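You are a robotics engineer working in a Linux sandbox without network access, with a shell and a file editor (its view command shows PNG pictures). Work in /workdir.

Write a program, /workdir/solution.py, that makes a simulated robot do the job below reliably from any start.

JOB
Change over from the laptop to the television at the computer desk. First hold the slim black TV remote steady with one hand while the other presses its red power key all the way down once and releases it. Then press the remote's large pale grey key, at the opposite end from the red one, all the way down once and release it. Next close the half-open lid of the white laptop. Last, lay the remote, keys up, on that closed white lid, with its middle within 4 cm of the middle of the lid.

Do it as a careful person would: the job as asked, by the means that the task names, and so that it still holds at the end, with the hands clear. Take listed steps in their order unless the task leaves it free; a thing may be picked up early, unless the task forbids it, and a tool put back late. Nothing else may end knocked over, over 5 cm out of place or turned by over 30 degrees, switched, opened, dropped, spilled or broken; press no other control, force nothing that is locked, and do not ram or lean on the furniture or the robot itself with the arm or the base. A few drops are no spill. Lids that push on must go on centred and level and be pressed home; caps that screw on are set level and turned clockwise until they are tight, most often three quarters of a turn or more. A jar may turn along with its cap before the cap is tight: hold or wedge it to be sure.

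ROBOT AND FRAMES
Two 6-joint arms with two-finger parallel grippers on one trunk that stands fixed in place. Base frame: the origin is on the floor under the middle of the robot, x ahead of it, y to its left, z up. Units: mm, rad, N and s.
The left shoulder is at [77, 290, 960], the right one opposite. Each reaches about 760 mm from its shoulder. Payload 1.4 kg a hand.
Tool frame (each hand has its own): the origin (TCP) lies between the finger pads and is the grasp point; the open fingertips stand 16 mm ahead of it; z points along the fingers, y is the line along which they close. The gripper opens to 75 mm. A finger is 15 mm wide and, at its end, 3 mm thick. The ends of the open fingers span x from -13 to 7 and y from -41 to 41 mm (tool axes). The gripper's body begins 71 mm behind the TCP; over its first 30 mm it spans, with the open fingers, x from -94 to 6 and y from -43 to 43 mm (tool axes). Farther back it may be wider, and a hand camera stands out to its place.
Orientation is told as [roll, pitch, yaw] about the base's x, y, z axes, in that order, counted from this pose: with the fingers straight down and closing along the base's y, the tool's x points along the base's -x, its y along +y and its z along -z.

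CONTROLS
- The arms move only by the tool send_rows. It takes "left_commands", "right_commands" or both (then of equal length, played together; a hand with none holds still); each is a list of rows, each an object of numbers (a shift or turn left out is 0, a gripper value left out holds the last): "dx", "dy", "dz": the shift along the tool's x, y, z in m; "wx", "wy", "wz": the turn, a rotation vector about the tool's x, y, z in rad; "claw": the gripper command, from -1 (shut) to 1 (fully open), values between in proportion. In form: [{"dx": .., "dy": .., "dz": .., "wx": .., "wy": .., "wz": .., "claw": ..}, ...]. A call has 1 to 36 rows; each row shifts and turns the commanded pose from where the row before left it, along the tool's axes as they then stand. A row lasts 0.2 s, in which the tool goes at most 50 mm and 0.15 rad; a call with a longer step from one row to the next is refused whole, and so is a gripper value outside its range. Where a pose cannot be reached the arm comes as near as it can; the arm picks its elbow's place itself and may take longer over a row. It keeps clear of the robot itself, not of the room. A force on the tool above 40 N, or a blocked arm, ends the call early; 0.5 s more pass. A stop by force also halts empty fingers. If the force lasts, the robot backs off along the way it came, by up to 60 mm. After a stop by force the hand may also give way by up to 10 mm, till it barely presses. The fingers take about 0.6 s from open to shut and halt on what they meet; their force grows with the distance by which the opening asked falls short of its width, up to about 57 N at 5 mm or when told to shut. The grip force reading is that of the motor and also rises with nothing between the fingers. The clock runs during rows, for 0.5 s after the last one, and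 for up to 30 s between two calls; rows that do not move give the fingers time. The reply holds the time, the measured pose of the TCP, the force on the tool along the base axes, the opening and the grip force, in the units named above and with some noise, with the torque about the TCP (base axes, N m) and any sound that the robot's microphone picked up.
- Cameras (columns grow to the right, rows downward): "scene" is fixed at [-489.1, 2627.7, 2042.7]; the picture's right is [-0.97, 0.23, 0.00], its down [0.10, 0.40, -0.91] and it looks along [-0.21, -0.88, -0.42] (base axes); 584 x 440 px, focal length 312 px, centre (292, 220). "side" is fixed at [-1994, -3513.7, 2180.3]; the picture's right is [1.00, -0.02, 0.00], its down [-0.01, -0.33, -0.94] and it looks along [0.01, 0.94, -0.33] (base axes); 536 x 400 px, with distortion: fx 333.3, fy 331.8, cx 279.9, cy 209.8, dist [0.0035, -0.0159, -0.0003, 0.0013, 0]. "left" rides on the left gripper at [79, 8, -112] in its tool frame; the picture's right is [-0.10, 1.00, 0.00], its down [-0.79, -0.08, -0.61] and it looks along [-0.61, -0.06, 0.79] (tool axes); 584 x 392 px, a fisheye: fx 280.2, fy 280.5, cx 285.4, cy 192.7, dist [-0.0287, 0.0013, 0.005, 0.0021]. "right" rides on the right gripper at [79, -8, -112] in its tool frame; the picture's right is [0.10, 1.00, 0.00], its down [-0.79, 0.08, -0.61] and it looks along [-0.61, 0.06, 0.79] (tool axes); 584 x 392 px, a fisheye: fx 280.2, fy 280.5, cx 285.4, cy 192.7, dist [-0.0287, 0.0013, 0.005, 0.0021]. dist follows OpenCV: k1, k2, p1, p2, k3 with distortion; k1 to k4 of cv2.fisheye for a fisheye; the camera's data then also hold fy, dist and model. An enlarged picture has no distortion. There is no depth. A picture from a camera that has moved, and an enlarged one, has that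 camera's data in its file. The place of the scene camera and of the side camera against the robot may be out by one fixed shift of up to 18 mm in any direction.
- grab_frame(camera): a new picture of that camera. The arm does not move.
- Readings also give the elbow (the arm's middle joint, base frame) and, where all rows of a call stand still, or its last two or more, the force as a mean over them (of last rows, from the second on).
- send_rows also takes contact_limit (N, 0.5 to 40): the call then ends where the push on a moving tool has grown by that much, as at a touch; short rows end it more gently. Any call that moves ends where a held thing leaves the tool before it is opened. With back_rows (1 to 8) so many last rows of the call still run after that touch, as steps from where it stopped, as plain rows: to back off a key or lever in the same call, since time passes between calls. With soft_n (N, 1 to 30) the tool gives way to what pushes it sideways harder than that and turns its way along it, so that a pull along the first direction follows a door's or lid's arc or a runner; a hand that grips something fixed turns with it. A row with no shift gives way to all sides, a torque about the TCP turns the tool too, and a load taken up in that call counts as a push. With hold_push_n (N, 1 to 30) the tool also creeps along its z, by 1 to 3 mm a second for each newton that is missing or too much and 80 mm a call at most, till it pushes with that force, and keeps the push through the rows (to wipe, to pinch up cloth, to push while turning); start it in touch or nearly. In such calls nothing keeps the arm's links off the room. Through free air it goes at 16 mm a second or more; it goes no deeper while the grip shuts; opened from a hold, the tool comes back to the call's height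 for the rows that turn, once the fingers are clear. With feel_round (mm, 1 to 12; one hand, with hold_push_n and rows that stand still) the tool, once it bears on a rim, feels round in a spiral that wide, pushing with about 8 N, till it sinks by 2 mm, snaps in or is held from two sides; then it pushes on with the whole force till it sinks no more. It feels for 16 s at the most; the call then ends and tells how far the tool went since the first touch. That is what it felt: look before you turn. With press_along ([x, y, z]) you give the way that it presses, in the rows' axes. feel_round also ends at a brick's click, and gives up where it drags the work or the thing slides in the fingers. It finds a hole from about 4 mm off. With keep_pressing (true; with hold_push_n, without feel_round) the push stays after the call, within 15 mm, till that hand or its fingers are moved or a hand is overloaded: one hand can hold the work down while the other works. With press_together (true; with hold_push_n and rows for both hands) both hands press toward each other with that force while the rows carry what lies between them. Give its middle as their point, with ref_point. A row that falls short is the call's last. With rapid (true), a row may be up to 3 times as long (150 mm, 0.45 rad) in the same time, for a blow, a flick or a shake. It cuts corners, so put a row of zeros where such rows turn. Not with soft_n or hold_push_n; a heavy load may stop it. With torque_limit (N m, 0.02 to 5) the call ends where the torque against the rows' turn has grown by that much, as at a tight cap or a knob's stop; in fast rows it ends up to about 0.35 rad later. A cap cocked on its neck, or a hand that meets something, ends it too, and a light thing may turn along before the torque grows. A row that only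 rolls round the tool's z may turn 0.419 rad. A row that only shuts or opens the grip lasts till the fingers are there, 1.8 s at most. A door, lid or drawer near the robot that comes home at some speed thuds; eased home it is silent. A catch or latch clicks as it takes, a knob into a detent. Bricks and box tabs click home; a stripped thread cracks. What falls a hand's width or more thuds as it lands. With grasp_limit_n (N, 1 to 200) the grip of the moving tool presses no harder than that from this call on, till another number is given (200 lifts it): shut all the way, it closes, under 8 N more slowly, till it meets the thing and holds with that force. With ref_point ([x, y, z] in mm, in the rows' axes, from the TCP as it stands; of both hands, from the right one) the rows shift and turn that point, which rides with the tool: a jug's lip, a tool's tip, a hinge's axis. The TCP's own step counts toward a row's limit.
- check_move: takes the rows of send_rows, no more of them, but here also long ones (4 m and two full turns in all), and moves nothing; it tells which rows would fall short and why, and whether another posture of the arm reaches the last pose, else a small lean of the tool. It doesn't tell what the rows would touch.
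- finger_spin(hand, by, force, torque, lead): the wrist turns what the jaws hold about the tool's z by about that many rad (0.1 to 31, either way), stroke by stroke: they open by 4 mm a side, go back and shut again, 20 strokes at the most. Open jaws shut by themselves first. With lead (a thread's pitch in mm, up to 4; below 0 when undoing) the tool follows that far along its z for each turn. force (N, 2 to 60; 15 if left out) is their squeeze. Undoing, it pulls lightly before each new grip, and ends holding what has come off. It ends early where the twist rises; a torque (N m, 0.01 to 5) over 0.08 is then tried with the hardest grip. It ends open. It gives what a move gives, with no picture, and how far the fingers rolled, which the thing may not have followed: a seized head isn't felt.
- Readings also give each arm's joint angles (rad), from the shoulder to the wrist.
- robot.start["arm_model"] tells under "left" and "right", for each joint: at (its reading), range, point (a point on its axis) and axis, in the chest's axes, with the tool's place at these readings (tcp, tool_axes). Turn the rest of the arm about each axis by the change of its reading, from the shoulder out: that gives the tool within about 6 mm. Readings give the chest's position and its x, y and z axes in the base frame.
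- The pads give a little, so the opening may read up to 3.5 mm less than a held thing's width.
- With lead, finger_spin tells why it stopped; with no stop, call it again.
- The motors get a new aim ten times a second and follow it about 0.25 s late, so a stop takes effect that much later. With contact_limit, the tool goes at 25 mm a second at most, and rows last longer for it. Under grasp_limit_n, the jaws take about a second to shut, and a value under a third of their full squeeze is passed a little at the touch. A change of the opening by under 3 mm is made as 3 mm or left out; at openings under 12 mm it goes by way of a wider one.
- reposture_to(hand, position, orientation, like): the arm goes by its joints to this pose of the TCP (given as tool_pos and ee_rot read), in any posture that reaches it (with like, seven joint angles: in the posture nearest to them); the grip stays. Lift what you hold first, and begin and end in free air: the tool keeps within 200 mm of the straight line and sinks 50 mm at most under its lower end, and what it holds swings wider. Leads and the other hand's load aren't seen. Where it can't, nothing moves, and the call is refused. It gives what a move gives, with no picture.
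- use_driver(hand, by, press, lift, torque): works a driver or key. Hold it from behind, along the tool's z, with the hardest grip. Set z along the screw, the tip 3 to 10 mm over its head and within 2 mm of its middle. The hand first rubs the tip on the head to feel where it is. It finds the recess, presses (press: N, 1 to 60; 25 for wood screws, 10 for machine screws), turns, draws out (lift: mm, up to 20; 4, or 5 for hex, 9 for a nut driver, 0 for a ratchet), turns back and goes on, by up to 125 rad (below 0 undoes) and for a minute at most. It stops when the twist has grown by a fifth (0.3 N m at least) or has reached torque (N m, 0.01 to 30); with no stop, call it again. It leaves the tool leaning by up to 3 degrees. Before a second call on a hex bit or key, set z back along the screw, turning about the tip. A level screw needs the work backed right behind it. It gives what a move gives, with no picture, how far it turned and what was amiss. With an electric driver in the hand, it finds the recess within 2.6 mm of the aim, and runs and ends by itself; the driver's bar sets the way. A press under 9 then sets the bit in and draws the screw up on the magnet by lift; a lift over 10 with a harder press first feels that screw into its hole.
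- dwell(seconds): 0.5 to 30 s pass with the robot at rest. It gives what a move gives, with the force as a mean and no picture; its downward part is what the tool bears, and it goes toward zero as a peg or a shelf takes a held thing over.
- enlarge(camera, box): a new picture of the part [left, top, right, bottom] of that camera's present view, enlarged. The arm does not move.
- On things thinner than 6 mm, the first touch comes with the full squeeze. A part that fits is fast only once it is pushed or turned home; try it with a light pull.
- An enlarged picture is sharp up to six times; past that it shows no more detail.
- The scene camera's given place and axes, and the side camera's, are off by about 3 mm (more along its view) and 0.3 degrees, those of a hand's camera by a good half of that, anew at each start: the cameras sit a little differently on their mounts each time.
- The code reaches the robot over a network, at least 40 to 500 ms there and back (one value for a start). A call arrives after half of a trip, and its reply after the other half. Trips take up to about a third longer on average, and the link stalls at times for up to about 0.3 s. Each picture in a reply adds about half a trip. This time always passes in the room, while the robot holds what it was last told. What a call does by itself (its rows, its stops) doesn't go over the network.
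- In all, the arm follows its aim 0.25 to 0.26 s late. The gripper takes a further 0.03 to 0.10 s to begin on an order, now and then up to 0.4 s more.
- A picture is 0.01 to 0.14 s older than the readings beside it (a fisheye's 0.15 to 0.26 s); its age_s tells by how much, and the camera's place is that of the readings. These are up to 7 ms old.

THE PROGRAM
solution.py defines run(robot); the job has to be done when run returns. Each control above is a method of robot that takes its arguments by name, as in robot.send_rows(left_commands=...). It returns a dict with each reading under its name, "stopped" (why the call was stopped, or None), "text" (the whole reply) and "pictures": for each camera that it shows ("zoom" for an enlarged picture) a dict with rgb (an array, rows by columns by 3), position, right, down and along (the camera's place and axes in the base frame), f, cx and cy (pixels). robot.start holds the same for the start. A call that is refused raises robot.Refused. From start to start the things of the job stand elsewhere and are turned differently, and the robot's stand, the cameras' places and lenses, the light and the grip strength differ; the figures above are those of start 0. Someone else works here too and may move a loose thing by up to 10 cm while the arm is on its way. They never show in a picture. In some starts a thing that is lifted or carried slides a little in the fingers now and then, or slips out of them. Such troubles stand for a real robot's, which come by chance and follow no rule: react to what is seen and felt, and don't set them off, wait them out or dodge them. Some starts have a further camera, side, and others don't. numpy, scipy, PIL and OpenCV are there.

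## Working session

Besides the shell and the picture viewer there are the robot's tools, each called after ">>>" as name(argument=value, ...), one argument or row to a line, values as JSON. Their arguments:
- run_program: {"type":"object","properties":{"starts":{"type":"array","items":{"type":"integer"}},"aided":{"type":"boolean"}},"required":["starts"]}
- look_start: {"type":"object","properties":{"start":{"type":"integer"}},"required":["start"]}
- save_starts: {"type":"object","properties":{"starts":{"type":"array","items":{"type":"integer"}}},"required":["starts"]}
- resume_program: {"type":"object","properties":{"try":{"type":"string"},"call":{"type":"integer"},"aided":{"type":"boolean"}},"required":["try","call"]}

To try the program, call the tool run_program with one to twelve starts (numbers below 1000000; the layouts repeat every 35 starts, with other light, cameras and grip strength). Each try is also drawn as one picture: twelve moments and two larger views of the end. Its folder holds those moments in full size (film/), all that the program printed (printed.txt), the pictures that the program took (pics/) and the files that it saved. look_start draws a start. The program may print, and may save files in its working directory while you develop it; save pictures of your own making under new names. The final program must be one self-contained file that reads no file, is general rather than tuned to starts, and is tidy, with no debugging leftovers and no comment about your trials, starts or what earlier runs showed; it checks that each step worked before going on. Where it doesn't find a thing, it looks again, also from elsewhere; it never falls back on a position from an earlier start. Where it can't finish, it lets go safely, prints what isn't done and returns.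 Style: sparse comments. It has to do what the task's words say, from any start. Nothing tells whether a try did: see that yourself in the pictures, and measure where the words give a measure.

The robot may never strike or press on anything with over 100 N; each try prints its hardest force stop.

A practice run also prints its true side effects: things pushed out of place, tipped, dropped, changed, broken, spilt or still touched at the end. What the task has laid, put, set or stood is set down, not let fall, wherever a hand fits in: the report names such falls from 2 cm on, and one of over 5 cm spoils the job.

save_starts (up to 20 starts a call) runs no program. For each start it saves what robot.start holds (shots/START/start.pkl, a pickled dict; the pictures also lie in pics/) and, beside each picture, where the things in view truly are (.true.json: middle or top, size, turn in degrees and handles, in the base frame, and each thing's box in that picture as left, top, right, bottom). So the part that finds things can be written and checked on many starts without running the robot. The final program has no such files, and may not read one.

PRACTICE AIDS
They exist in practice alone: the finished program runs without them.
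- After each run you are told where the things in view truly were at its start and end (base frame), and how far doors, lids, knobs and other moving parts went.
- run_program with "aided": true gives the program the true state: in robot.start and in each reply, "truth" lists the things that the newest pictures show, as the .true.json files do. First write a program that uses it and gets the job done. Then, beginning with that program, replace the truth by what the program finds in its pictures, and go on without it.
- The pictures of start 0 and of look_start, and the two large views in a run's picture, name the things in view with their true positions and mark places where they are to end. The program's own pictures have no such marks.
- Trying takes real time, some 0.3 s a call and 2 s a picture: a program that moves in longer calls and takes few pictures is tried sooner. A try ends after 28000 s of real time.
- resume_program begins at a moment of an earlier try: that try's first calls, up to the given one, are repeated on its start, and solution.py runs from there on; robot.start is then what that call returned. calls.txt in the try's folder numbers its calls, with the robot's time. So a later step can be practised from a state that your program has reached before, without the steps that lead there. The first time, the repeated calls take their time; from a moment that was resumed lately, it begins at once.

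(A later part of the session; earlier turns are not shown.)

```bash
cd /workdir && cat dev/job.py
```

```text
THICK, WIDTH, OPEN = 18.0, 38.0, 60.0
REMOTE_BALLS = np.stack(grid(np.linspace(-64, 64, 7), (-10.0, 10.0), [-9.0]), -1)
CROSS = np.array([(1.0, 0, 0), (-1, 0, 0), (0, 1, 0), (0, -1, 0)])


def grip_poses(along, tilts, flips):
    """Tool poses in the remote's frame that take it by its long sides."""
    s, tilt, flip = grid(along, np.radians(tilts), flips)
    R = tool_axes(flip, tilt)
    return np.c_[s, 0 * s, 7 * np.abs(np.sin(tilt)) - 15.5] - R @ TIP, R


def pick(poses, index):
    return poses[0][index], poses[1][index]


def compose(origin, axes, p, R):
    return origin + (axes @ p[..., None])[..., 0], axes @ R


GRIPS = grip_poses((-45, -25, 0, 25, 45), (-20, -10, 0, 12, 24, 34, 42), (0, np.pi))
GRIP_COST = 0.12 * np.abs(GRIPS[0][:, 0]) + 15 * (1 + GRIPS[1][:, 2, 2])
HOLDS = grip_poses((22, 34, 46), (-20, -12, 0, 15, 28), (0,))


class Job:
    def __init__(self, robot):
        self.rig = Rig(robot)
        self.remote = self.laptop = self.mat = self.holder = None

    def note_remote(self, origin, axes):
        self.remote = origin, axes
        self.rig.boxes['remote'] = origin - 7.5 * axes[:, 2], axes, np.array([73.5, 19.0, 10.5])

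    def note_laptop(self, laptop):
        self.laptop = laptop
        self.rig.boxes.update(base=laptop.base_box(), lid=laptop.lid_box())

    def surface(self, place):
        """Height of what a thing at this place lies on."""
        if self.laptop and self.laptop.covers(place):
            return LID_TOP if self.laptop.shut() else BASE_TOP
        return MAT_TOP

    def spot_remote(self, hand, near, reach=85.0):
        view = self.rig.zoom(hand, near + reach * CROSS)
        for key, spot in key_spots(view, near[2] + 2)[:4]:
            fit = fit_remote(view, key, spot, near[2])
            if fit:
                return (view, *fit)
        return None

    def see_remote(self, hand, near=None):
        """Looks for the lying remote where it is expected, and notes its pose if it is there."""
        seen = self.spot_remote(hand, self.remote[0] if near is None else near)
        if seen:
            self.note_remote(*self.rig.learn(hand, *seen, self.surface(seen[1]) + THICK))
        return bool(seen)

    def scan_for_remote(self, hand):
        view = self.rig.look(hand)
        spots = [spot for _, spot in key_spots(view, MAT_TOP + THICK) if 150 < spot[0] < 850 and -550 < spot[1] < 450]
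        return any(self.see_remote(hand, spot) for spot in spots[:3])

    def view_from(self, hand, target, distance=330.0, whim=0.0):
        """Goes to where the hand's camera has the target in its free part."""
        az, tilt, far = grid(np.radians(np.arange(-80, 81, 16)), (-0.15, 0.0, 0.15, 0.3, 0.45, 0.6), (distance, distance + 70))
        R = tool_axes(az, tilt)
        p = target - R @ self.rig.lens[hand].place - far[:, None] * (R @ unit([-0.27, 0, 1]))
        room = self.rig.clearance(hand, p, R, self.rig.gap(hand))
        away = np.linalg.norm(p - self.rig.pose(hand)[0], axis=1)
        i = np.argmax(np.minimum(room, 45) - 0.02 * away - 10 * np.abs(tilt - 0.2) + whim * RNG.uniform(size=len(p)))
        if room[i] < 15:
            return False
        self.rig.travel(hand, p[i], R[i])
        return True

    def find_remote(self, hands=('right', 'left')):
        """Finds the remote anew, from other places where need be."""
        near = self.remote[0] if self.remote else np.array([470.0, -150.0, MAT_TOP + THICK])
        if self.remote and self.see_remote(hands[0]):
            return
        for trial in range(5):
            for hand in hands:
                target = near + min(trial, 2) * np.r_[RNG.uniform(-60, 60, 2), 0]
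                if self.view_from(hand, target, whim=8.0 * trial) and self.scan_for_remote(hand):
                    return
                self.park(hand)
        raise Unfinished('the remote was not found')

    def park(self, hand):
        if np.linalg.norm(self.rig.pose(hand)[0] - REST[hand][0]) > 40:
            self.rig.travel(hand, *REST[hand])

    def grip_room(self, hand, origin, axes, grips, gap=OPEN):
        p, R = compose(origin, axes, *grips)
        room = self.rig.clearance(hand, p, R, gap, touch=('desk', 'base', 'lid'), skip=('remote',), partner=False)
        tips = compose(p[..., None, :], R[..., None, :, :], TIP + np.array([(0, gap / 2, 0), (0, -gap / 2, 0)]), np.eye(3))[0]
        if not self.laptop.covers(np.reshape(origin, (-1, 3))[0]):
            room = np.minimum(room, box_distance(tips, self.rig.boxes['base']).min(-1) * 2 - 5)
        return room

    def grasp(self, hand, grip):
        """Takes the lying remote; False if it was not where it was expected or is not in the fingers."""
        rig, before = self.rig, self.remote
        p, R = compose(*self.remote, *grip)
        rig.travel(hand, p + 65 * UP, R)
        rig.fingers(hand, OPEN)
        for height in (28, 0):
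            if not self.see_remote(hand) or np.linalg.norm(self.remote[0] - before[0]) > 25 \
                    or abs(wrap(heading(self.remote[1]) - heading(before[1]))) > 0.2:
                rig.rise(hand, 50)
                return False
            p, R = compose(self.remote[0], turned(heading(self.remote[1])), *grip)
            miss = rig.move(hand, p + height * UP, R, step=10.0)
        if miss < 9 and 31 < rig.fingers(hand, 0) < 43:
            self.holder = hand
            return True
        self.release(hand)
        return False

    def release(self, hand):
        self.rig.fingers(hand, OPEN)
        self.holder = None
        self.rig.rise(hand, 70)

    def in_hand(self, hand, grip):
        """The tool's pose in the held remote's frame, as seen now; None if the remote has left the fingers."""
        p, R = self.rig.pose(hand)
        self.note_remote(*compose(p, R, -grip[1].T @ grip[0], grip[1].T))
        if not 30 < self.rig.gap(hand) < 44:
            return None
        seen = self.spot_remote(hand, self.remote[0])
        if seen:
            self.note_remote(*seen[1:])
        origin, axes = self.remote
        grip = axes.T @ (p - origin), axes.T @ R
        return grip if abs(grip[0][2]) < 30 else None

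    def free_round(self, balls):
        """Distance of points to what stands higher than the remote lies."""
        low = ('desk', 'remote', 'base', 'lid') if self.laptop.shut() else ('desk', 'remote')
        return np.min([box_distance(balls, box) for name, box in self.rig.boxes.items() if name not in low], axis=0)

    def carry_room(self, hand, states, grip):
        """Free room round arm and held remote; a state is the remote's x, y, z and heading."""
        origin, axes = states[..., :3], turned(states[..., 3])
        room = self.rig.clearance(hand, *compose(origin, axes, *grip), WIDTH, touch=('desk', 'base', 'lid'), skip=('remote',))
        return np.minimum(room, self.free_round(origin[..., None, :] + REMOTE_BALLS @ np.swapaxes(axes, -1, -2)).min(-1) - 10)

    def carry(self, hand, grip, place, turn):
        """Lifts the held remote a little, takes it to a place, turning it by so much, and sets it down."""
        rig = self.rig
        origin, axes = self.remote
        floor = self.surface(place)
        height = max(self.surface(origin), floor) + THICK + (20 if floor > MAT_TOP else 16)
        start, goal = np.r_[origin[:2], height, heading(axes)], np.r_[place[:2], height, heading(axes) + turn]

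        def detours(via, trial):
            return via + RNG.normal(0, 1, via.shape) * (10 + 4 * trial) * (1, 1, 0, 0.012)

        path = find_route(start, goal, lambda states: self.carry_room(hand, states, grip), (1, 1, 1, 150), detours)
        if path is None:
            return None
        for leg in [start[None]] + np.array_split(path, 1 + len(path) // 6):
            done = rig.follow(hand, joints(hand, *compose(leg[:, :3], turned(leg[:, 3]), *grip)))
            grip = self.in_hand(hand, grip)
            if grip is None:
                return None
            if not done or arm_balls(hand, *compose(goal[:3], turned(goal[3]), *grip), 0)[2] < 0:
                return self.set_down(hand, grip, self.remote[0], heading(self.remote[1]))
        if floor > MAT_TOP: rig.look(hand), rig.look(other(hand))
        return self.set_down(hand, grip, goal, goal[3])

    def set_down(self, hand, grip, place, facing):
        """Lowers the held remote till it bears on what is under it."""
        top = self.surface(place) + THICK
        p, R = compose(np.r_[place[:2], top], turned(facing), *grip)
        self.rig.move(hand, p + 8 * UP, R, within=5.0, step=8.0)
        for depth in (4, 8, 12):
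            self.rig.glide(hand, p - depth * UP, R, step=4.0, free=False)
            if self.rig.pose(hand)[0][2] > p[2] - depth + 3.5:
                break
        grip = self.in_hand(hand, grip)
        self.rig.expect_remote(*self.remote)
        return grip

    def press_poses(self, hand, key, partner):
        """Tool poses with the shut fingertips on a key, and how good each is."""
        origin, axes = self.remote
        az, tilt, roll = grid(np.radians(np.arange(-70, 71, 20)), np.radians((8, 20, 30, 38, 46)), np.radians(np.arange(-120, 121, 30)))
        target = origin + axes @ key
        R = tool_axes(az + math.atan2(target[1] - 300 * SIDE[hand], target[0] - 60), tilt, roll)
        p = target + 2 * UP - R @ TIP
        room = self.rig.clearance(hand, p, R, 0.0, touch=('desk', 'remote'), partner=partner)
        sight = self.rig.in_sight(hand, p + 20 * UP, R, origin + SMALL_KEYS @ axes.T)
        steep = (p + R @ self.rig.lens[hand].place - target)[:, 2] / 150
        return p, R, room, 25 * np.maximum(0.8 - sight, 0) + 60 * np.maximum(0.5 - steep, 0) + 5 * tilt + 30 * np.maximum(tilt - 0.55, 0)

    def hold_worths(self, origin, axes, least):
        """For each hold of the right hand on a remote lying so, the room that both hands have at the red key."""
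        holds = np.minimum(self.grip_room('right', origin, axes, HOLDS) + 12, 38)
        if holds.max() <= least:
            return holds
        lying = self.remote
        self.note_remote(origin, axes)
        p, R, room, cost = self.press_poses('left', RED_KEY, partner=False)
        self.note_remote(*lying)
        top = np.argsort(cost - np.minimum(room, 38))[:40]
        theirs, their_radii, _ = arm_balls('right', *compose(origin, axes, *HOLDS), WIDTH)
        for lift in (0, 40):
            ours, radii, _ = arm_balls('left', p[top] + lift * UP, R[top], 0.0)
            gaps = cdist(ours.reshape(-1, 3), theirs.reshape(-1, 3)).reshape(*ours.shape[:2], *theirs.shape[:2])
            holds = np.minimum(holds, ((gaps - their_radii).min(-1) - radii[:, None]).min(1))
        return (np.minimum(holds, room[top, None]) - cost[top, None]).max(0)

    def plan_hold(self, whim):
        """Hand, grip, and where to move the remote first (or None), so that the red key can be pressed."""
        now, facing = self.remote[0], heading(self.remote[1])
        centre, mat_axes = self.mat
        worths = self.hold_worths(now, turned(facing), 0)
        best, plan = max(worths.max(), 0), ('right', pick(HOLDS, worths.argmax()), None, True)
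        direct = self.grip_room('right', now, turned(facing), HOLDS) >= 12
        x, y, facings = grid((-180, -150, -120), (-60, -20, 20, 60, 95), np.radians(np.arange(-130, 11, 20)))
        for place, axes in zip(centre + np.c_[x, y, 0 * x + THICK] @ mat_axes.T, turned(facings)):
            balls = place + REMOTE_BALLS @ axes.T
            if self.free_round(balls).min() < 25 or (np.abs((balls - centre) @ mat_axes)[:, :2] > MAT_HALF - 12).any():
                continue
            turn = wrap(heading(axes) - facing)
            effort = 3 + 0.015 * np.linalg.norm(place - now) + 1.5 * abs(turn) + whim * RNG.uniform()
            worths = self.hold_worths(place, axes, best + effort) - effort - 4 * ~direct
            worth, hold = worths.max(), worths.argmax()
            if worth <= best:
                continue
            if direct[hold]:
                best, plan = worth, ('right', pick(HOLDS, hold), (place, turn), True)
                continue
            ease, hand, grip, reached = self.plan_carry(place, turn)
            worth -= 0.3 * max(40 - ease, 0) + 12 * (abs(reached - turn) > 0.1)
            if ease > 0 and worth > best:
                best, plan = worth, (hand, grip, (place, reached), False)
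        if best <= 0:
            raise Unfinished('there is no room for both hands at the remote')
        self.rig.robot.note('plan', score=best, plan=plan)
        return plan

    def plan_carry(self, place, wanted=None):
        """Worth, hand, grip and turn of the best way to take the remote to a place."""
        origin, facing = self.remote[0], heading(self.remote[1])
        goal = np.r_[place[:2], self.surface(place) + THICK]
        turns = (wanted or 0.0) + np.radians(np.arange(-180, 181, 12.0))
        effort = np.abs(turns) if wanted is None else 10 * np.sqrt(np.abs(turns - wanted))
        best = 0.0, None, None, 0.0
        for hand in SIDE:
            worth = np.minimum(self.grip_room(hand, origin, turned(facing), GRIPS), 30)
            usable = np.flatnonzero(worth > 0)
            if not len(usable):
                continue
            grips = pick(GRIPS, usable)
            worth = np.minimum(worth[usable], self.grip_room(hand, goal, turned(facing + turns)[:, None], grips))
            for t in (0.25, 0.5, 0.75, 1.0):
                p, R = compose(origin + t * (goal - origin) + 30 * UP, turned(facing + t * turns)[:, None], *grips)
                worth = np.where(arm_balls(hand, p, R, WIDTH)[2] > 0.05, worth, 0)
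            worth = np.where(worth > 0, worth + 30 - GRIP_COST[usable] - effort[:, None], 0)
            i, j = np.unravel_index(worth.argmax(), worth.shape)
            if worth[i, j] > best[0]:
                best = worth[i, j], hand, pick(grips, j), turns[i]
        return best

    def hold_remote(self):
        """Gets the remote into the right hand, lying where the left hand can get at the red key."""
        for attempt in range(10):
            hand, grip, shift, keep = self.plan_hold(whim=max(attempt - 2, 0))
            self.park(other(hand))
            if self.grasp(hand, grip):
                grip = self.in_hand(hand, grip)
                if grip and shift:
                    grip = self.carry(hand, grip, *shift)
                if grip and keep:
                    return
                self.release(hand)
            self.find_remote((hand, other(hand)))
        raise Unfinished('the remote could not be taken hold of')

    def press(self, hand, key, held=lambda: True):
        """Presses a key once, till it has clicked and a little farther; False if it was not pressed."""
        rig = self.rig
        rig.fingers(hand, 0)
        p, R, room, cost = self.press_poses(hand, key, partner=True)
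        room = np.minimum(room, rig.clearance(hand, p + 45 * UP, R, 0.0))
        i = np.argmax(np.minimum(room, 38) - cost)
        self.rig.robot.note('press', room=room[i], cost=cost[i])
        if room[i] < 6:
            return False
        R, planned = R[i], self.remote[0] + self.remote[1] @ key
        # The fingertips' lowest edge is what meets the key.
        edge = R @ (TIP + np.clip(-30 * R[2], -1, 1) * (4, 2, 0))
        rig.travel(hand, planned - edge + 45 * UP, R)
        for height in (22, 11):
            seen = self.see_remote(hand)
            target = self.remote[0] + self.remote[1] @ key - edge
            if not seen or np.linalg.norm(target + edge - planned) > 25 or not held() \
                    or rig.move(hand, target + height * UP, R, step=8.0) > 7:
                rig.rise(hand, 40)
                return False
        before = rig.clicks
        for _ in range(19):
            off = rig.pose(hand)[0] - target
            self.rig.robot.note('down', at=off @ self.remote[1], clicks=rig.clicks)
            if rig.clicks > before or off[2] < -9:
                break
            rig.nudge(hand, np.r_[-0.5 * off[:2] * (off[2] > 5), -1.5])
        if rig.clicks > before:
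            rig.nudge(hand, force=-4 * UP)
            self.rig.robot.note('down+', at=(rig.pose(hand)[0] - target) @ self.remote[1], clicks=rig.clicks)
            rig.nudge(hand, force=4 * UP)
        rig.glide(hand, rig.pose(hand)[0] + 45 * UP, R, step=8.0, free=False)
        self.rig.robot.note('up', clicks=rig.clicks)
        return rig.clicks > before

    def press_power(self):
        for attempt in range(4):
            self.hold_remote()
            pressed = self.press('left', RED_KEY, lambda: 30 < self.rig.gap('right') < 44)
            self.park('left')
            self.release('right')
            if pressed:
                return
            self.find_remote()
        raise Unfinished('the red key did not click')

    def press_source(self):
        for attempt in range(5):
            self.find_remote()
            worth = {}
            for hand in SIDE:
                _, _, room, cost = self.press_poses(hand, GREY_KEY, partner=False)
                worth[hand] = (np.minimum(room, 38) - cost).max() + 8 * (hand == 'right')
            hand = max(worth, key=worth.get)
            self.park(other(hand))
            if self.press(hand, GREY_KEY):
                return self.park(hand)
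        raise Unfinished('the grey key did not click')

    def plan_lid(self, hand):
        """Worth, place along the hinge, radius and tool axes for pushing the lid down."""
        rig, laptop = self.rig, self.laptop
        u, r, az, tilt, roll = grid(np.arange(-100, 101, 50), (135, 165), np.radians(np.arange(-60, 61, 30)),
                                    np.radians((0, 15, 30, 42)), np.radians((-90, -45, 0, 45, 90)))
        R = tool_axes(az + math.atan2(laptop.centre[1] - 300 * SIDE[hand], laptop.centre[0] - 60), tilt, roll)
        room = np.inf
        for angle in np.linspace(0, laptop.angle, 4):
            rig.boxes['lid'] = laptop.lid_box(angle)
            room = np.minimum(room, rig.clearance(hand, laptop.on_lid(r, u, angle) - R @ TIP, R, 0.0, ('lid', 'base', 'desk'), partner=False))
        room = np.minimum(room, rig.clearance(hand, laptop.on_lid(r, u, laptop.angle, 45) - R @ TIP, R, 0.0, partner=False))
        worth = np.minimum(room, 35) - 0.05 * np.abs(u) + 0.15 * (r - 165) - 8 * tilt - np.abs(roll) - np.abs(az)
        i = worth.argmax()
        return worth[i], u[i], r[i], R[i]

    def close_lid(self):
        rig = self.rig
        for attempt in range(4):
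            self.find_laptop()
            if self.laptop.shut():
                return
            plans = {hand: self.plan_lid(hand) for hand in SIDE}
            hand = max(plans, key=lambda hand: plans[hand][0] + 8 * (hand == 'left'))
            worth, u, r, R = plans[hand]
            self.rig.robot.note('lid', hand=hand, worth=worth, u=u, r=r)
            if worth < -10:
                break
            self.park(other(hand))
            rig.fingers(hand, 0)
            laptop = self.laptop
            rig.travel(hand, laptop.on_lid(r, u, laptop.angle, 45) - R @ TIP, R)
            rig.look(hand), rig.look(other(hand))
            rig.glide(hand, laptop.on_lid(r, u, laptop.angle, 8) - R @ TIP, R, step=8.0)
            angles = np.r_[np.arange(laptop.angle, 0.16, -0.04), np.arange(min(laptop.angle, 0.16), 0, -0.008)]
            tips = np.r_[laptop.on_lid(r, u, angles), laptop.on_lid(r, u, 0.0, -np.r_[0:9:1.3, 10:21:3])]
            for leg in np.array_split(tips, 8):
                rig.follow(hand, joints(hand, leg - R @ TIP, R), free=False)
                self.rig.robot.note('lidleg', lag=rig.tip(hand) - leg[-1], f=rig.reading[hand + '_force'])
            self.note_laptop(Laptop(*laptop.centre[:2], laptop.yaw, 0.0))
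            rig.rise(hand, 70)
        raise Unfinished('the lid is not shut')

    def lay_remote(self):
        for attempt in range(8):
            self.find_remote()
            origin, axes = self.remote
            middle = self.laptop.centre
            off = np.linalg.norm((origin - middle)[:2])
            if off < 22 and axes[2, 2] > 0.99:
                return
            for short in (0, 12, 40, 70):
                place = middle + short * unit(np.r_[(origin - middle)[:2], 0])
                worth, hand, grip, turn = self.plan_carry(place)
                if worth > 30:
                    break
            self.rig.robot.note('lay', hand=hand, worth=worth, short=short, turn=turn, grip=grip and grip[0])
            if worth <= 0:
                break
            self.park(other(hand))
            if self.grasp(hand, grip):
                grip = self.in_hand(hand, grip)
                if grip:
                    self.carry(hand, grip, place, turn)
                self.release(hand)
        raise Unfinished('the remote does not lie on the middle of the lid')


def run(robot):
    job = Job(robot)
    steps = [('look over the desk', job.survey), ('press the red key', job.press_power),
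             ('press the grey key', job.press_source), ('close the lid', job.close_lid),
             ('lay the remote on the lid', job.lay_remote)]
    for i, (_, step) in enumerate(steps):
        try:
            step()
        except Unfinished as why:
            print('Not done: %s (%s).' % (', '.join(name for name, _ in steps[i:]), why))
            break
    for hand in SIDE:
        job.park(hand)
    job.rig.look('left'), job.rig.look('right')
```

```bash
cd /workdir && cat dev/remote.py dev/laptop.py dev/outline.py dev/aided.py dev/log.py
```

```text
# The remote's frame: origin in the middle of its top face, x from the red key to the grey one, z up.
RED_KEY, GREY_KEY = np.array([-56.0, 0.0, 3.2]), np.array([55.0, 0.0, 3.2])
SMALL_KEYS = np.array([(12.0 * i - 1.2, 11.0 * j, 0.0) for i in range(-3, 4) for j in (-1, 0, 1)])
GRAIN = 0.5
KEY_PATCH = np.meshgrid(*[np.arange(-10, 11, dtype=np.float32) * GRAIN] * 2)


def redness(rgb):
    r, g, b = np.moveaxis(rgb.astype(np.float32), -1, 0)
    return (r - g - 1.2 * np.abs(g - b)) / (r + 15.0)


def key_spots(view, z):
    """Pairs (key, place on the plane z) for patches like the red or the grey key, the likeliest first."""
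    grey = view.rgb.mean(-1).astype(np.float32)
    wide = 2 * int(np.clip(12 * view.f[0] / abs(view.place[2] - z), 4, 60)) + 1
    around = cv2.morphologyEx(cv2.GaussianBlur(grey, (0, 0), 1), cv2.MORPH_OPEN, np.ones((wide, wide), np.uint8))
    pale = (grey > 1.6 * around + 25) & (view.rgb.min(-1) > 0.6 * view.rgb.max(-1))
    ring = np.array([(math.cos(a), math.sin(a), 0) for a in np.arange(0, 6.28, 0.4)]) * 13.0
    spots = []
    for key, mask, bias in ((RED_KEY, redness(view.rgb) > 0.27, 0.0), (GREY_KEY, pale, 0.25)):
        n, labels, stats, centres = cv2.connectedComponentsWithStats(mask.astype(np.uint8))
        for i in np.flatnonzero(stats[:, 4] > 3)[1:]:
            p, px, py = view.on_plane(centres[i] + np.array([[0, 0], [1, 0], [0, 1]]), z)
            area = stats[i, 4] * np.linalg.norm(np.cross(px - p, py - p))
            if 25 < area < 650 and view.rays(centres[i])[2] < -0.2 and stats[i, 4] > 0.3 * stats[i, 2] * stats[i, 3]:
                dim = np.percentile(sample(grey, view.project(p + ring)), 60) / view.rgb[labels == i][:, 0].mean()
                spots.append((dim + bias + 0.2 * abs(math.log(area / 130)), key, p))
    return [(key, p) for cost, key, p in sorted(spots, key=lambda s: s[0]) if cost < 0.95 or key is RED_KEY]


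def plane_picture(view, image, origin, axes, half):
    x, y = np.meshgrid(*(np.arange(-h, h + 1e-6, GRAIN) for h in half))
    return sample(image, view.project(origin + np.stack([x, y], -1) @ axes[:, :2].T))


def disc_likeness(flat):
    r = np.hypot(*KEY_PATCH)
    dot = np.clip(3.7 - r, 0, 1) - 0.3 * np.exp(-(r - 3.9) ** 2)
    flat = cv2.GaussianBlur(flat, (0, 0), 0.8) + 1e-3 * (np.indices(flat.shape).sum(0) % 2).astype(np.float32)
    return cv2.matchTemplate(cv2.copyMakeBorder(flat, *[10] * 4, cv2.BORDER_REPLICATE), dot, cv2.TM_CCOEFF_NORMED)


def ring_likeness(flat):
    """In glare and in shade the small keys show by their outlines alone."""
    x, y = KEY_PATCH
    r = np.hypot(x, y) + 1e-3
    ring = np.exp(-(r - 3.4) ** 2)
    flat = cv2.GaussianBlur(flat, (0, 0), 0.8)
    gx, gy = cv2.Sobel(flat, -1, 1, 0), cv2.Sobel(flat, -1, 0, 1)
    size = np.hypot(gx, gy) + 1e-6
    radial = (cv2.filter2D((gx ** 2 - gy ** 2) / size, -1, ring * (x ** 2 - y ** 2) / r ** 2)
              + cv2.filter2D(2 * gx * gy / size, -1, ring * 2 * x * y / r ** 2))
    return radial / cv2.filter2D(size + 0.02, -1, (r < 5) * (0.75 * ring + 0.15))


def solve_pose(view, model, pixels, origin, axes, z):
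    def pose(v):
        return origin + v[:3], rot(v[3:] / 100) @ axes

    def misfit(v):
        p, R = pose(v)
        scale = np.linalg.norm(p - view.place) / view.f[0]
        err = (view.project(p + model @ R.T) - pixels).ravel() * scale / 0.15
        return np.r_[err, R[:2, 2] / 0.08, (p[2] - z) / 30.0]

    fit = least_squares(misfit, np.zeros(6), loss='soft_l1', max_nfev=40)
    return (*pose(fit.x), np.linalg.norm(fit.fun[:-3].reshape(-1, 2), axis=1) * 0.15)


def fit_remote(view, anchor, spot, z, likeness):
    """Worth, origin and axes of a fit to the small keys, searched for around a large key; None if they are not there."""
    light = np.log(view.rgb.mean(-1) + 4.0).astype(np.float32)
    like = np.clip(likeness(plane_picture(view, light, spot, np.eye(3), (125, 125))), 0, 0.75)
    like = cv2.dilate(like, np.ones((3, 3), np.uint8))
    az, stretch, shear, dx, dy = np.float32(grid(np.radians(np.arange(0, 360, 1.5)), np.arange(0.8, 1.26, 0.025),
                                                 (-0.12, 0, 0.12), (-2.0, 0, 2.0), (-2.0, 0, 2.0)))[..., None]
    rel = (SMALL_KEYS - anchor).astype(np.float32)
    a, b = stretch * rel[:, 0] + shear * rel[:, 1] + dx, np.sqrt(stretch) * rel[:, 1] + dy
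    xy = np.stack([a * np.cos(az) - b * np.sin(az), a * np.sin(az) + b * np.cos(az)], -1)
    best = sample(like, (xy + 125) / GRAIN).sum(-1).argmax()
    axes = turned(az[best, 0])
    pixels = view.project(spot + np.c_[xy[best], np.zeros(len(rel))])
    origin, axes, _ = solve_pose(view, SMALL_KEYS, pixels, spot - axes @ anchor, axes, z)
    for reach in (8, 5, 4):
        top = origin + axes[:, 2] * SMALL_KEYS[0, 2]
        like = likeness(plane_picture(view, light, top, axes, (50, 25)))
        model, found = [], []
        for key in SMALL_KEYS:
            i, j = np.round((key[:2] + (50, 25)) / GRAIN).astype(int) - reach
            patch = like[j:j + 2 * reach + 1, i:i + 2 * reach + 1]
            v, u = np.unravel_index(patch.argmax(), patch.shape)
            if patch[v, u] > 0.45 and 0 < min(u, v) and max(u, v) < 2 * reach:
                lines = patch[v, u - 1:u + 2], patch[v - 1:v + 2, u]
                peak = np.array([i + u, j + v]) + [0.5 * (w[0] - w[2]) / (w[0] - 2 * w[1] + w[2] - 1e-9) for w in lines]
                model.append(key)
                found.append(top + axes[:, :2] @ (peak * GRAIN - (50, 25)))
        if len(model) < 9:
            return None
        origin, axes, miss = solve_pose(view, np.array(model), view.project(np.array(found)), origin, axes, z)
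    to_key = origin + axes @ anchor - view.place
    off_spot = np.linalg.norm(np.cross(to_key, unit(spot - view.place)))
    beside = np.abs(np.array(model)[miss < 0.6, 0] - anchor[0]) < 25
    if len(beside) < 9 or (anchor is GREY_KEY and beside.sum() < 2) or off_spot > 4.5 or axes[2, 2] < 0.93 or abs(origin[2] - z) > 60:
        return None
    return len(beside) - 8 * np.sqrt((miss ** 2).mean()), origin, axes


def remote_pose(view, z):
    """Origin and axes of the remote in a close view, or None."""
    for key, spot in key_spots(view, z + 2)[:4]:
        fits = [fit for likeness in (disc_likeness, ring_likeness) if (fit := fit_remote(view, key, spot, z, likeness))]
        if fits:
            return max(fits, key=lambda fit: fit[0])[1:]
    return None


BASE_TOP, LID_TOP, HINGE, LID_LENGTH = 750.0, 757.0, np.array([-99.5, 0.0, 13.0]), 202.0
LAPTOP_HALF, MAT_HALF, MOUSE_HALF = np.array([102.5, 156.0]), np.array([220.0, 137.5]), np.array([30.0, 50.0])


class Laptop:
    """Its frame: origin on the desk under its middle, x from the hinge to the front."""

    def __init__(self, x, y, yaw, angle):
        self.centre, self.yaw, self.angle, self.axes = np.array([x, y, DESK]), yaw, angle, turned(yaw)

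    def shut(self):
        return self.angle < 0.04

    def covers(self, place):
        return (np.abs((place[:2] - self.centre[:2]) @ self.axes[:2, :2]) < LAPTOP_HALF).all()

    def on_lid(self, radius, along, angle, above=0.0):
        """Places over the lid's outer face."""
        r, u, a, d = np.broadcast_arrays(radius, along, angle, above + 4.0)
        local = np.stack([r * np.cos(a) - d * np.sin(a), u, r * np.sin(a) + d * np.cos(a)], -1)
        return self.centre + (HINGE + local) @ self.axes.T

    def base_box(self):
        return self.centre + 5 * UP, self.axes, np.r_[LAPTOP_HALF, 5.0]

    def lid_box(self, angle=None):
        angle = self.angle if angle is None else angle
        return self.on_lid(LID_LENGTH / 2, 0, angle, -3), self.axes @ turned(-angle, 1), np.r_[LAPTOP_HALF, 3.0]


def rim(half, step):
    """Points round a rectangle, and their outward normals."""
    points, normals = [], []
    for axis, side in zip(*grid((0, 1), (-1, 1))):
        count = round(2 * half[1 - axis] / step)
        along = (np.arange(count) + 0.5) / count * 2 - 1
        points.append(np.roll(np.c_[0 * along + side, along], axis, 1) * half)
        normals.append(np.roll(np.c_[0 * along + side, 0 * along], axis, 1))
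    return np.concatenate(points), np.concatenate(normals)


def level(xy, z):
    return np.concatenate([xy, np.broadcast_to(z, xy.shape[:-1])[..., None]], -1)


class Sight:
    """A hand camera's view past the shut fingers, as log brightness and paleness."""

    def __init__(self, view, free):
        self.view = view
        colour = np.log(cv2.GaussianBlur(view.rgb.astype(np.float32), (0, 0), 0.7) + 4)
        red, green, blue = np.moveaxis(colour, -1, 0)
        self.image = np.dstack([green - np.percentile(green[free], 90), green - red, blue - green, free]).astype(np.float32)

    def across(self, poses, inner, outer):
        """Brightness inside an outline at poses (x, y, yaw), the steps in brightness and colour over it, and where it is seen."""
        a, b = (sample(self.image, self.view.project(points @ np.swapaxes(turned(poses[:, 2]), 1, 2) + level(poses[:, None, :2], DESK)))
                for points in (inner, outer))
        return (a[..., 0], *np.moveaxis(a - b, -1, 0)[:3], np.minimum(a[..., 3], b[..., 3]) > 0.99)


def laptop_edges(sight, poses, band):
    """Evidence for each piece of the outline of laptops (x, y, yaw, lid angle), and its weight."""
    points, normals = rim(LAPTOP_HALF, 52)
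    tilt = turned(-poses[:, 3], 1)
    inner, outer = (np.concatenate([np.tile(level(xy, 6.0), (len(poses), 1, 1)),
                                    HINGE + level(xy + (LID_LENGTH / 2, 0), 1.0) @ np.swapaxes(tilt, 1, 2)], 1)
                    for xy in (points - band * normals, points + band * normals))
    light, brighter, greener, bluer, seen = sight.across(poses, inner, outer)
    eye = (sight.view.place - level(poses[:, None, :2], DESK)) @ turned(poses[:, 2])
    for a, b in ((eye - 6 * UP, outer - 6 * UP), ((eye - HINGE) @ tilt - (LID_LENGTH / 2, 0, 0), (outer - HINGE) @ tilt - (LID_LENGTH / 2, 0, 0))):
        reach = a[..., 2:] / (a[..., 2:] - b[..., 2:] + 1e-6)
        seen &= (np.abs(a + reach * (b - a))[..., :2] > LAPTOP_HALF).any(-1) | (reach[..., 0] < 0)
    edge = np.clip(np.maximum(np.minimum(greener / 0.08, 0.5 + bluer / 0.2), brighter / 0.4), 0, 1) * np.clip(light / 0.3 + 3.5, 0, 1)
    return edge, seen * np.minimum(0.5 + poses[:, 3:], 1)


def mat_edges(sight, poses, band):
    points, normals = rim(MAT_HALF, 45)
    _, brighter, greener, bluer, seen = sight.across(poses, level(points - band * normals, 2.0), level(points + band * normals, 2.0))
    return np.clip(np.minimum(-brighter / 0.5, bluer / 0.15), 0, 1), seen


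def mouse_edges(sight, poses, band):
    turn = np.arange(20) * np.pi / 10
    ring = np.c_[np.cos(turn), np.sin(turn)]
    light, brighter, _, _, seen = sight.across(poses, level(ring * (MOUSE_HALF - band), 14.0), level(ring * (MOUSE_HALF + band), 14.0))
    return np.clip(np.minimum(-brighter / 0.5, -light / 0.5 - 2), 0, 1), seen


def climb(edges, sights, poses, spread, band, low, high):
    """The pose, among those given and others tried round the best of them, whose outline the pictures bear out best."""
    for step in range(9):
        poses = np.clip(poses, low, high)
        worth = np.concatenate([sum(((edge - 0.3) * weight).sum(1) for edge, weight in (edges(sight, part, band) for sight in sights))
                                for part in np.array_split(poses, 1 + len(poses) // 4000)])
        best = poses[np.argsort(-worth)[:max(150 >> step, 10)]]
        poses = np.r_[best, best[RNG.integers(len(best), size=900)] + RNG.normal(size=(900, len(spread))) * spread * 0.75 ** step]
    return best[0]


def find_outline(edges, sights, low, high, count=30000):
    """Pose of an outline within bounds, and the share of it that is borne out. Each view has its own error, so their fits are averaged."""
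    spread = np.array([14.0, 14.0, 0.08, 0.08])[:len(low)]
    wide = np.where(np.arange(len(low)) == 2, 0.3, 0)
    bounds = low - wide, high + wide
    rough = climb(edges, sights, RNG.uniform(low, high, (count, len(low))), spread, 11.0, *bounds)
    fits, weights, shares = [], [], []
    for sight in sights:
        fits.append(climb(edges, [sight], rough[None], spread / 2, 5.0, np.maximum(bounds[0], rough - 2 * spread), np.minimum(bounds[1], rough + 2 * spread)))
        edge, weight = edges(sight, fits[-1][None], 5.0)
        weights.append((edge * weight).sum() ** 2 + 1e-6)
        shares.append((edge * weight).sum() / (weight.sum() + 2))
    return np.average(fits, 0, weights), np.average(shares, 0, weights)


_T = {}
def _truth(job):
    for t in job.rig.robot.truths(): _T[t['name']] = t
    return _T
def _find_laptop(self):
    hand = 'left'
    if self.laptop: self.view_from(hand, self.laptop.centre + 40 * UP, 380.0); self.rig.look(hand)
    T = _truth(self); c = np.array(T['white laptop']['centre']); lid = T['white laptop lid']
    f = c - lid['pivot']
    self.note_laptop(Laptop(c[0], c[1], math.atan2(f[1], f[0]), np.radians(lid['now'])))
def _survey(self):
    rig = self.rig
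    seen = []
    for hand in SIDE:
        rig.fingers(hand, 0)
        seen.append(self.scan_for_remote(hand))
    for hand in SIDE:
        rig.travel(hand, *LOOKOUT[hand])
    seen += [self.scan_for_remote(hand) for hand in SIDE]
    T = _truth(self)
    if 'grey mouse pad' in T: c, a = np.array(T['grey mouse pad']['centre'][:2]), np.radians(T['grey mouse pad']['yaw'])
    else: b = T['badge press']['centre']; c, a = np.array([621 + b[0] + 4030., -238 + b[1] + 210.]), np.radians(-3)
    self.mat = np.r_[c, MAT_TOP], turned(a); D = turned(a + np.radians(3))
    rig.boxes['back'] = self.mat[0] + D @ (270, 0, 150), D, np.array([200., 140., 150.])
    rig.boxes['rear'] = self.mat[0] + D @ (400, 0, 250), D, np.array([200., 1500., 250.])
    rig.boxes['mouse'] = self.mat[0] + D @ (9, -62, 18), D, np.array([30., 50., 18.])
    _find_laptop(self)
    if not any(seen): self.find_remote()
Job.survey, Job.find_laptop = _survey, _find_laptop

import pickle as _pk
class Logger:
    def __init__(s, robot):
        s.r = robot; s.Refused = robot.Refused; s.start = robot.start; s.log = []; s.T = {}
        s.add('start', {}, robot.start)
    def add(s, name, kw, r):
        d = {k: v for k, v in r.items() if k != 'pictures'}
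        d['pics'] = {c: {k: v for k, v in p.items() if k != 'rgb'} for c, p in (r.get('pictures') or {}).items()}
        for t in r.get('truth') or []: s.T[t['name']] = t
        s.log.append((name, kw, d))
    def truths(s): return list(s.T.values())
    def note(s, tag, **kw):
        s.log.append(('note', tag, kw))
    def __getattr__(s, name):
        f = getattr(s.r, name)
        def g(**kw):
            r = f(**kw); s.add(name, kw, r); return r
        return g
    def save(s):
        _pk.dump(s.log, open('log.pkl', 'wb'))
_run = run
def run(robot):
    lg = Logger(robot)
    try:
        _run(lg)
    finally:
        lg.save()
```

```bash
cd /workdir && cat dev/mock.py dev/mockall.sh dev/views.py dev/vis.py dev/show.py dev/calls.py dev/mont.py; ls runs; ls runs/018_start1 runs/018_start1/pics | head -60
```

```text
"""Kinematic stand-in for the robot with faked perception, to test the planning."""
import pickle,sys,time,os,traceback
for _f in ('base','cam','remote','laptop','rig','job','aided','layouts'): exec(open(f'/workdir/dev/{_f}.py').read())
np.set_printoptions(precision=1,suppress=True,linewidth=200)
class Mock:
    class Refused(Exception): pass
    def __init__(s,i,seed=None):
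        s.start=pickle.load(open(f'/workdir/shots/{i}/start.pkl','rb'));s.T=truth(i);c,a=desk(i)
        s.T['grey mouse pad']=dict(name='grey mouse pad',centre=list(c)+[741],yaw=np.degrees(a)-3)
        s.aim={h:[np.array(s.start[h+'_tool_pos']),rpy_matrix(s.start[h+'_ee_rot'])] for h in SIDE}
        s.q={h:joints(h,*s.aim[h]) for h in SIDE};s.gap={h:75. for h in SIDE}
        r=s.T['tv remote'];s.rem=[np.r_[r['centre'][:2],760.],turned(np.radians(r['yaw']-90))];s.held=None
        l=s.T['white laptop'];f=np.array(l['centre'])-s.T['white laptop lid']['pivot'];s.lap=Laptop(*l['centre'][:2],math.atan2(f[1],f[0]),0.78)
        s.obst={'mouse':(np.r_[to_base(i,[9,-62]),760],turned(a),np.array([30,50,18])),'bottle':(np.r_[to_base(i,[117,46]),874],turned(a),np.array([36,36,132]))}
        if seed is not None:
            g=np.random.default_rng(seed+i)
            while True:
                d=g.uniform(-100,100,2);o=s.rem[0]+np.r_[d,0];A=turned(g.uniform(-.4,.4))@s.rem[1];b=o+REMOTE_BALLS@A.T
                if 50<np.linalg.norm(d)<100 and min(box_distance(b,x).min() for x in list(s.obst.values())+[s.lap.base_box()])>18 and to_desk(i,b[:,:2])[:,0].min()>-225: break
            s.rem=[o,A]
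        s.n=0;s.notes=[];s.down={};s.presses=[];s.low={};s.rows=0
    def truths(s):
        s.T['white laptop lid']['now']=np.degrees(s.lap.angle);return list(s.T.values())
    def note(s,tag,**kw): s.notes.append((tag,kw))
    def rep(s,text=''):
        r=dict(s.start);r['text']=text;r['stopped']=None
        for h in SIDE:
            p,R=arm_fk(h,s.q[h]);r[h+'_tool_pos']=list(p);r[h+'_ee_rot']=list(Rotation.from_matrix(R@DOWN).as_euler('xyz'));r[h+'_finger_gap']=s.gap[h]
        return r
    def send_rows(s,**kw):
        s.n+=1;text=''
        for h in SIDE:
            rows=kw.get(h+'_commands') or [];assert len(rows)<=36
            for w in rows:
                s.rows+=1
                d=np.array([w.get(k,0) for k in('dx','dy','dz')])*1000;a=np.array([w.get(k,0) for k in('wx','wy','wz')])
                assert np.linalg.norm(d)<=50 and np.linalg.norm(a)<=.15
                A=s.aim[h];A[0]=A[0]+A[1]@d;A[1]=A[1]@rot(a);q=joints(h,*A)
                s.q[h]=q-np.clip(q-s.q[h],-PLAY,PLAY);p,R=arm_fk(h,s.q[h]);tip=p+R@TIP
                if 'claw' in w:
                    s.gap[h]=(w['claw']+1)*37.5;l=(tip-s.rem[0])@s.rem[1]
                    if s.gap[h]<38 and abs(l[0])<70 and abs(l[1])<12 and l[2]<-3: s.gap[h]=37;s.held=h,R.T@(s.rem[0]-p),R.T@s.rem[1]
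                    elif s.held and s.held[0]==h: s.held=None;s.rem=[np.r_[s.rem[0][:2],775. if s.lap.covers(s.rem[0]) else 760.],turned(heading(s.rem[1]))]
                if s.held and s.held[0]==h:
                    s.rem=[p+R@s.held[1],R@s.held[2]];s.rem[0][2]=max(s.rem[0][2],760)
                for nm,k in(('red',RED_KEY),('grey',GREY_KEY)):
                    l=(tip-s.rem[0])@s.rem[1]-k;dn=s.gap[h]<5 and abs(l[0])<8+20*s.down.get((h,nm),0) and abs(l[1])<9+20*s.down.get((h,nm),0) and l[2]<0
                    if dn!=s.down.get((h,nm),False): text='heard: click'*int(dn);s.down[h,nm]=dn;s.presses+=[(nm,h[0],bool(s.held))]*int(dn)
                l=(tip-s.lap.centre)@s.lap.axes-HINGE
                if s.gap[h]<5 and abs(l[1])<156 and 20<np.hypot(l[0],l[2])<200 and l[0]>0: s.lap.angle=min(s.lap.angle,max(0,math.atan2(l[2]-4,l[0])))
                C,r,m=arm_balls(h,p,R,s.gap[h]);C2,r2,_=arm_balls(other(h),*arm_fk(other(h),s.q[other(h)]),s.gap[other(h)])
                D={n:(box_distance(C,b)-r).min() for n,b in s.obst.items()};D['arm']=(cdist(C,C2)-r[:,None]-r2).min();D['joint']=m*100;D['wall']=min((box_distance(C[:-k],b)-r[:-k]).min() for b,k in BODY)
                D['lid']=(box_distance(C,s.lap.lid_box())-r)[4:].min() if s.lap.angle>.05 else 99
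                if s.held: D['rem']=min(box_distance(s.rem[0]+REMOTE_BALLS@s.rem[1].T,b).min() for b in s.obst.values())-10
                for n in D:
                    if D[n]<min(0,s.low.get(n,0)-3) and 'v' in os.environ.get('V',''): print('  ',n,round(D[n]),'call',s.n,h,p,np.degrees(s.q[h]),[f.name for f in traceback.extract_stack()][2:-1])
                    s.low[n]=min(s.low.get(n,999),round(D[n]))
        return s.rep(text)
    def grab_frame(s,camera): return dict(pictures={camera:s.start['pictures'][camera]})
def _spot(self,hand,near,reach=85.):
    m=self.rig.robot;p,R=self.rig.pose(hand);o,A=m.rem;m.looks=getattr(m,'looks',0)+1
    if np.linalg.norm(near-o)>130: return None
    v=self.rig.lens[hand].moved(p,R)
    if self.rig.gap(hand)>5:
        uv=v.project(o+np.r_[SMALL_KEYS,[RED_KEY,GREY_KEY]]@A.T);ok=(uv[:,1]>8)&(uv[:,1]<260)
        if ok[:21].sum()<9 or not ok[21:].any(): return None
    elif self.rig.in_sight(hand,p,R,o+SMALL_KEYS@A.T)<.45: return None
    return v,o.copy(),A.copy()
Job.spot_remote=_spot
Job.scan_for_remote=lambda self,hand:self.see_remote(hand,self.rig.robot.rem[0])
if __name__=='__main__':
    seed=int(sys.argv[1]) or None
    for i in (map(int,sys.argv[2:]) if sys.argv[2:] else range(35)):
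        m=Mock(i,seed);t=time.time();run(m)
        N=lambda tag:[k for n,k in m.notes if n==tag]
        print(i,'off',round(np.linalg.norm((m.rem[0]-m.lap.centre)[:2])),''.join('%s/%s%d '%(p[0][0],p[1],p[2]) for p in m.presses),'plan',' '.join('%d%s%d%d'%(k['score'],k['plan'][0][0],bool(k['plan'][2]),k['plan'][3]) for k in N('plan')),'pr',[round(k['room']) for k in N('press')],
          'lid',[(k['hand'][0],round(k['worth'])) for k in N('lid')],'lay',[((k['hand'] or '-')[0],round(max(k['worth'],-999)),k['short']) for k in N('lay')],' '.join('%s%d'%(k[0],v) for k,v in m.low.items()),m.n,m.looks,'%.0fs'%(time.time()-t),flush=True)
cd /workdir; timeout 570 python3 dev/mock.py $1 $(seq 0 2 34) > tmp/m0.txt 2>&1 & cd /workdir; timeout 570 python3 dev/mock.py $1 $(seq 1 2 34) > tmp/m1.txt 2>&1; wait; cat tmp/m0.txt tmp/m1.txt > tmp/mall.txt
exec(open('/workdir/dev/all.py').read())
def views(d,kind):
    """(View as placed, reply, note, file, call number) of a run's pictures"""
    L=load(d);out=[];n=0;T={}
    for i,(name,kw,r) in enumerate(L):
        if name=='note': continue
        n+=name!='start'
        for t in r.get('truth') or []: T[t['name']]=t
        if name==kind and i+1<len(L) and L[i+1][1]=='view':
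            p=list(r['pics'].values())[0];v=View(pic(p));nt=L[i+1][2];v.place,v.axes=nt['place'],nt['axes']
            out.append((v,dict(T),nt,p['file'],n))
    return out
import time,sys
exec(open('/workdir/dev/views.py').read())
for _f in ('laptop','outline'): exec(open(f'/workdir/dev/{_f}.py').read())
def free(v):
    vv,u=np.indices(v.rgb.shape[:2]);u=np.abs(u-285.)
    return (vv>2)&(np.hypot(u,vv-192)<275)&(vv<np.minimum(145+1.5*u,270))
def lap_truth(T):
    c=np.array(T['white laptop']['centre']);f=c-T['white laptop lid']['pivot'];return np.array([c[0],c[1],math.atan2(f[1],f[0]),np.radians(T['white laptop lid']['now'])])
def draw(v,pose,col,im=None):
    im=v.rgb[:,:,::-1].copy() if im is None else im;L=Laptop(*pose);p,_=rim(LAPTOP_HALF,12)
    for P in (L.centre+level(p,8.)@L.axes.T,L.on_lid(p[:,0]+101,p[:,1],pose[3],-3)):
        for u in v.project(P): cv2.circle(im,(int(u[0]),int(u[1])),1,col,-1)
    return im
import sys,pickle,glob,numpy as np
np.set_printoptions(precision=1,suppress=True,linewidth=220)
d='/workdir/runs/'+sys.argv[1];L=pickle.load(open(d+'/log.pkl','rb'))
want=sys.argv[2].split(',') if len(sys.argv)>2 else None
n=0;T={}
def f(v):
    if isinstance(v,(float,np.floating)): return '%.1f'%v
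    if isinstance(v,(tuple,list)): return '('+' '.join(map(f,v))+')'
    return str(v)
for name,kw,r in L:
    if name=='note':
        if not want or kw in want: print(n,kw,' '.join(k+'='+f(v) for k,v in r.items()))
        continue
    n+=name!='start'
    x=[l for l in r.get('text','').split('\n') if l.startswith('heard')]
    if (r.get('stopped') or (x and 'click' not in x[0]) or (x and x[0].count('click')>1)): print(n,name,'t=%.0f'%r.get('time',0),r.get('stopped'),x)
import sys
exec(open('/workdir/dev/all.py').read())
L=load('/workdir/runs/'+sys.argv[1]);a,b=int(sys.argv[2]),int(sys.argv[3]);n=0
for name,kw,r in L:
    if name=='note':
        if a<=n<=b and kw not in('follow','view','plan'): print('    note',kw,r)
        if a<=n<=b and kw=='follow' and len(sys.argv)>4: print('    want',np.degrees(r['want']),'err',np.degrees(r['q1']-r['want']))
        continue
    n+=name!='start'
    if a<=n<=b:
        if name=='send_rows':
            h='left' if 'left_commands' in kw else 'right'
            print(n,h,len(kw[h+'_commands']),'t%.0f'%r['time'],np.array(r[h+'_tool_pos']),np.degrees(joints(h,np.array(r[h+'_tool_pos']),rpy_matrix(r[h+'_ee_rot']))).round(),'F',np.array(r[h+'_force']).round(),r[h+'_finger_gap'],r['stopped'] or '',[l for l in r['text'].split('\n') if not l.startswith(('left','right','chest','time','head'))] or '')
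        else: print(n,name,kw.get('camera'),[os.path.basename(p['file']) for p in r['pics'].values()])
import sys,cv2,numpy as np
fs=sys.argv[2:];n=int(sys.argv[1]);w=min(584,1750//n)
ims=[]
for f in fs:
    im=cv2.imread(f);im=cv2.resize(im,(w,int(w*im.shape[0]/im.shape[1])),interpolation=cv2.INTER_AREA)
    cv2.putText(im,f.split('/')[-1][:-4],(4,16),0,0.55,(0,255,0),2);ims.append(im)
rows=[]
for i in range(0,len(ims),n):
    r=ims[i:i+n];h=max(x.shape[0] for x in r)
    r=[cv2.copyMakeBorder(x,0,h-x.shape[0],0,0,0) for x in r]+[np.zeros((h,w,3),np.uint8)]*(n-len(r))
    rows.append(np.hstack(r))
cv2.imwrite('/workdir/tmp/m.png',np.vstack(rows))
002_start1
004_start0
005_start1
006_start7
008_start0
008_start14
008_start19
008_start20
009_start3
009_start5
010_start19
011_start19
012_start19
013_start0
013_start1
013_start13
013_start14
013_start30
013_start5
014_start5
015_start1
015_start19
016_start12
016_start5
017_start19
017_start29
018_start1
018_start14
018_start20
018_start22
018_start27
018_start3
018_start33
018_start6
018_start8
018_start9
runs/018_start1:
calls.txt
film
film.png
log.pkl
pics
printed.txt
solution.py

runs/018_start1/pics:
000_left.json
000_left.png
000_right.json
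000_right.png
000_scene.json
000_scene.png
002_left.json
002_left.png
003_zoom.json
003_zoom.png
005_right.json
005_right.png
006_zoom.json
006_zoom.png
010_left.json
010_left.png
011_zoom.json
011_zoom.png
012_right.json
012_right.png
013_zoom.json
013_zoom.png
019_zoom.json
019_zoom.png
023_zoom.json
023_zoom.png
026_zoom.json
026_zoom.png
029_zoom.json
029_zoom.png
031_zoom.json
031_zoom.png
033_zoom.json
033_zoom.png
037_zoom.json
037_zoom.png
041_zoom.json
041_zoom.png
048_zoom.json
048_zoom.png
051_zoom.json
051_zoom.png
054_zoom.json
054_zoom.png
060_zoom.json
060_zoom.png
066_zoom.json
066_zoom.png
090_zoom.json
090_zoom.png
```

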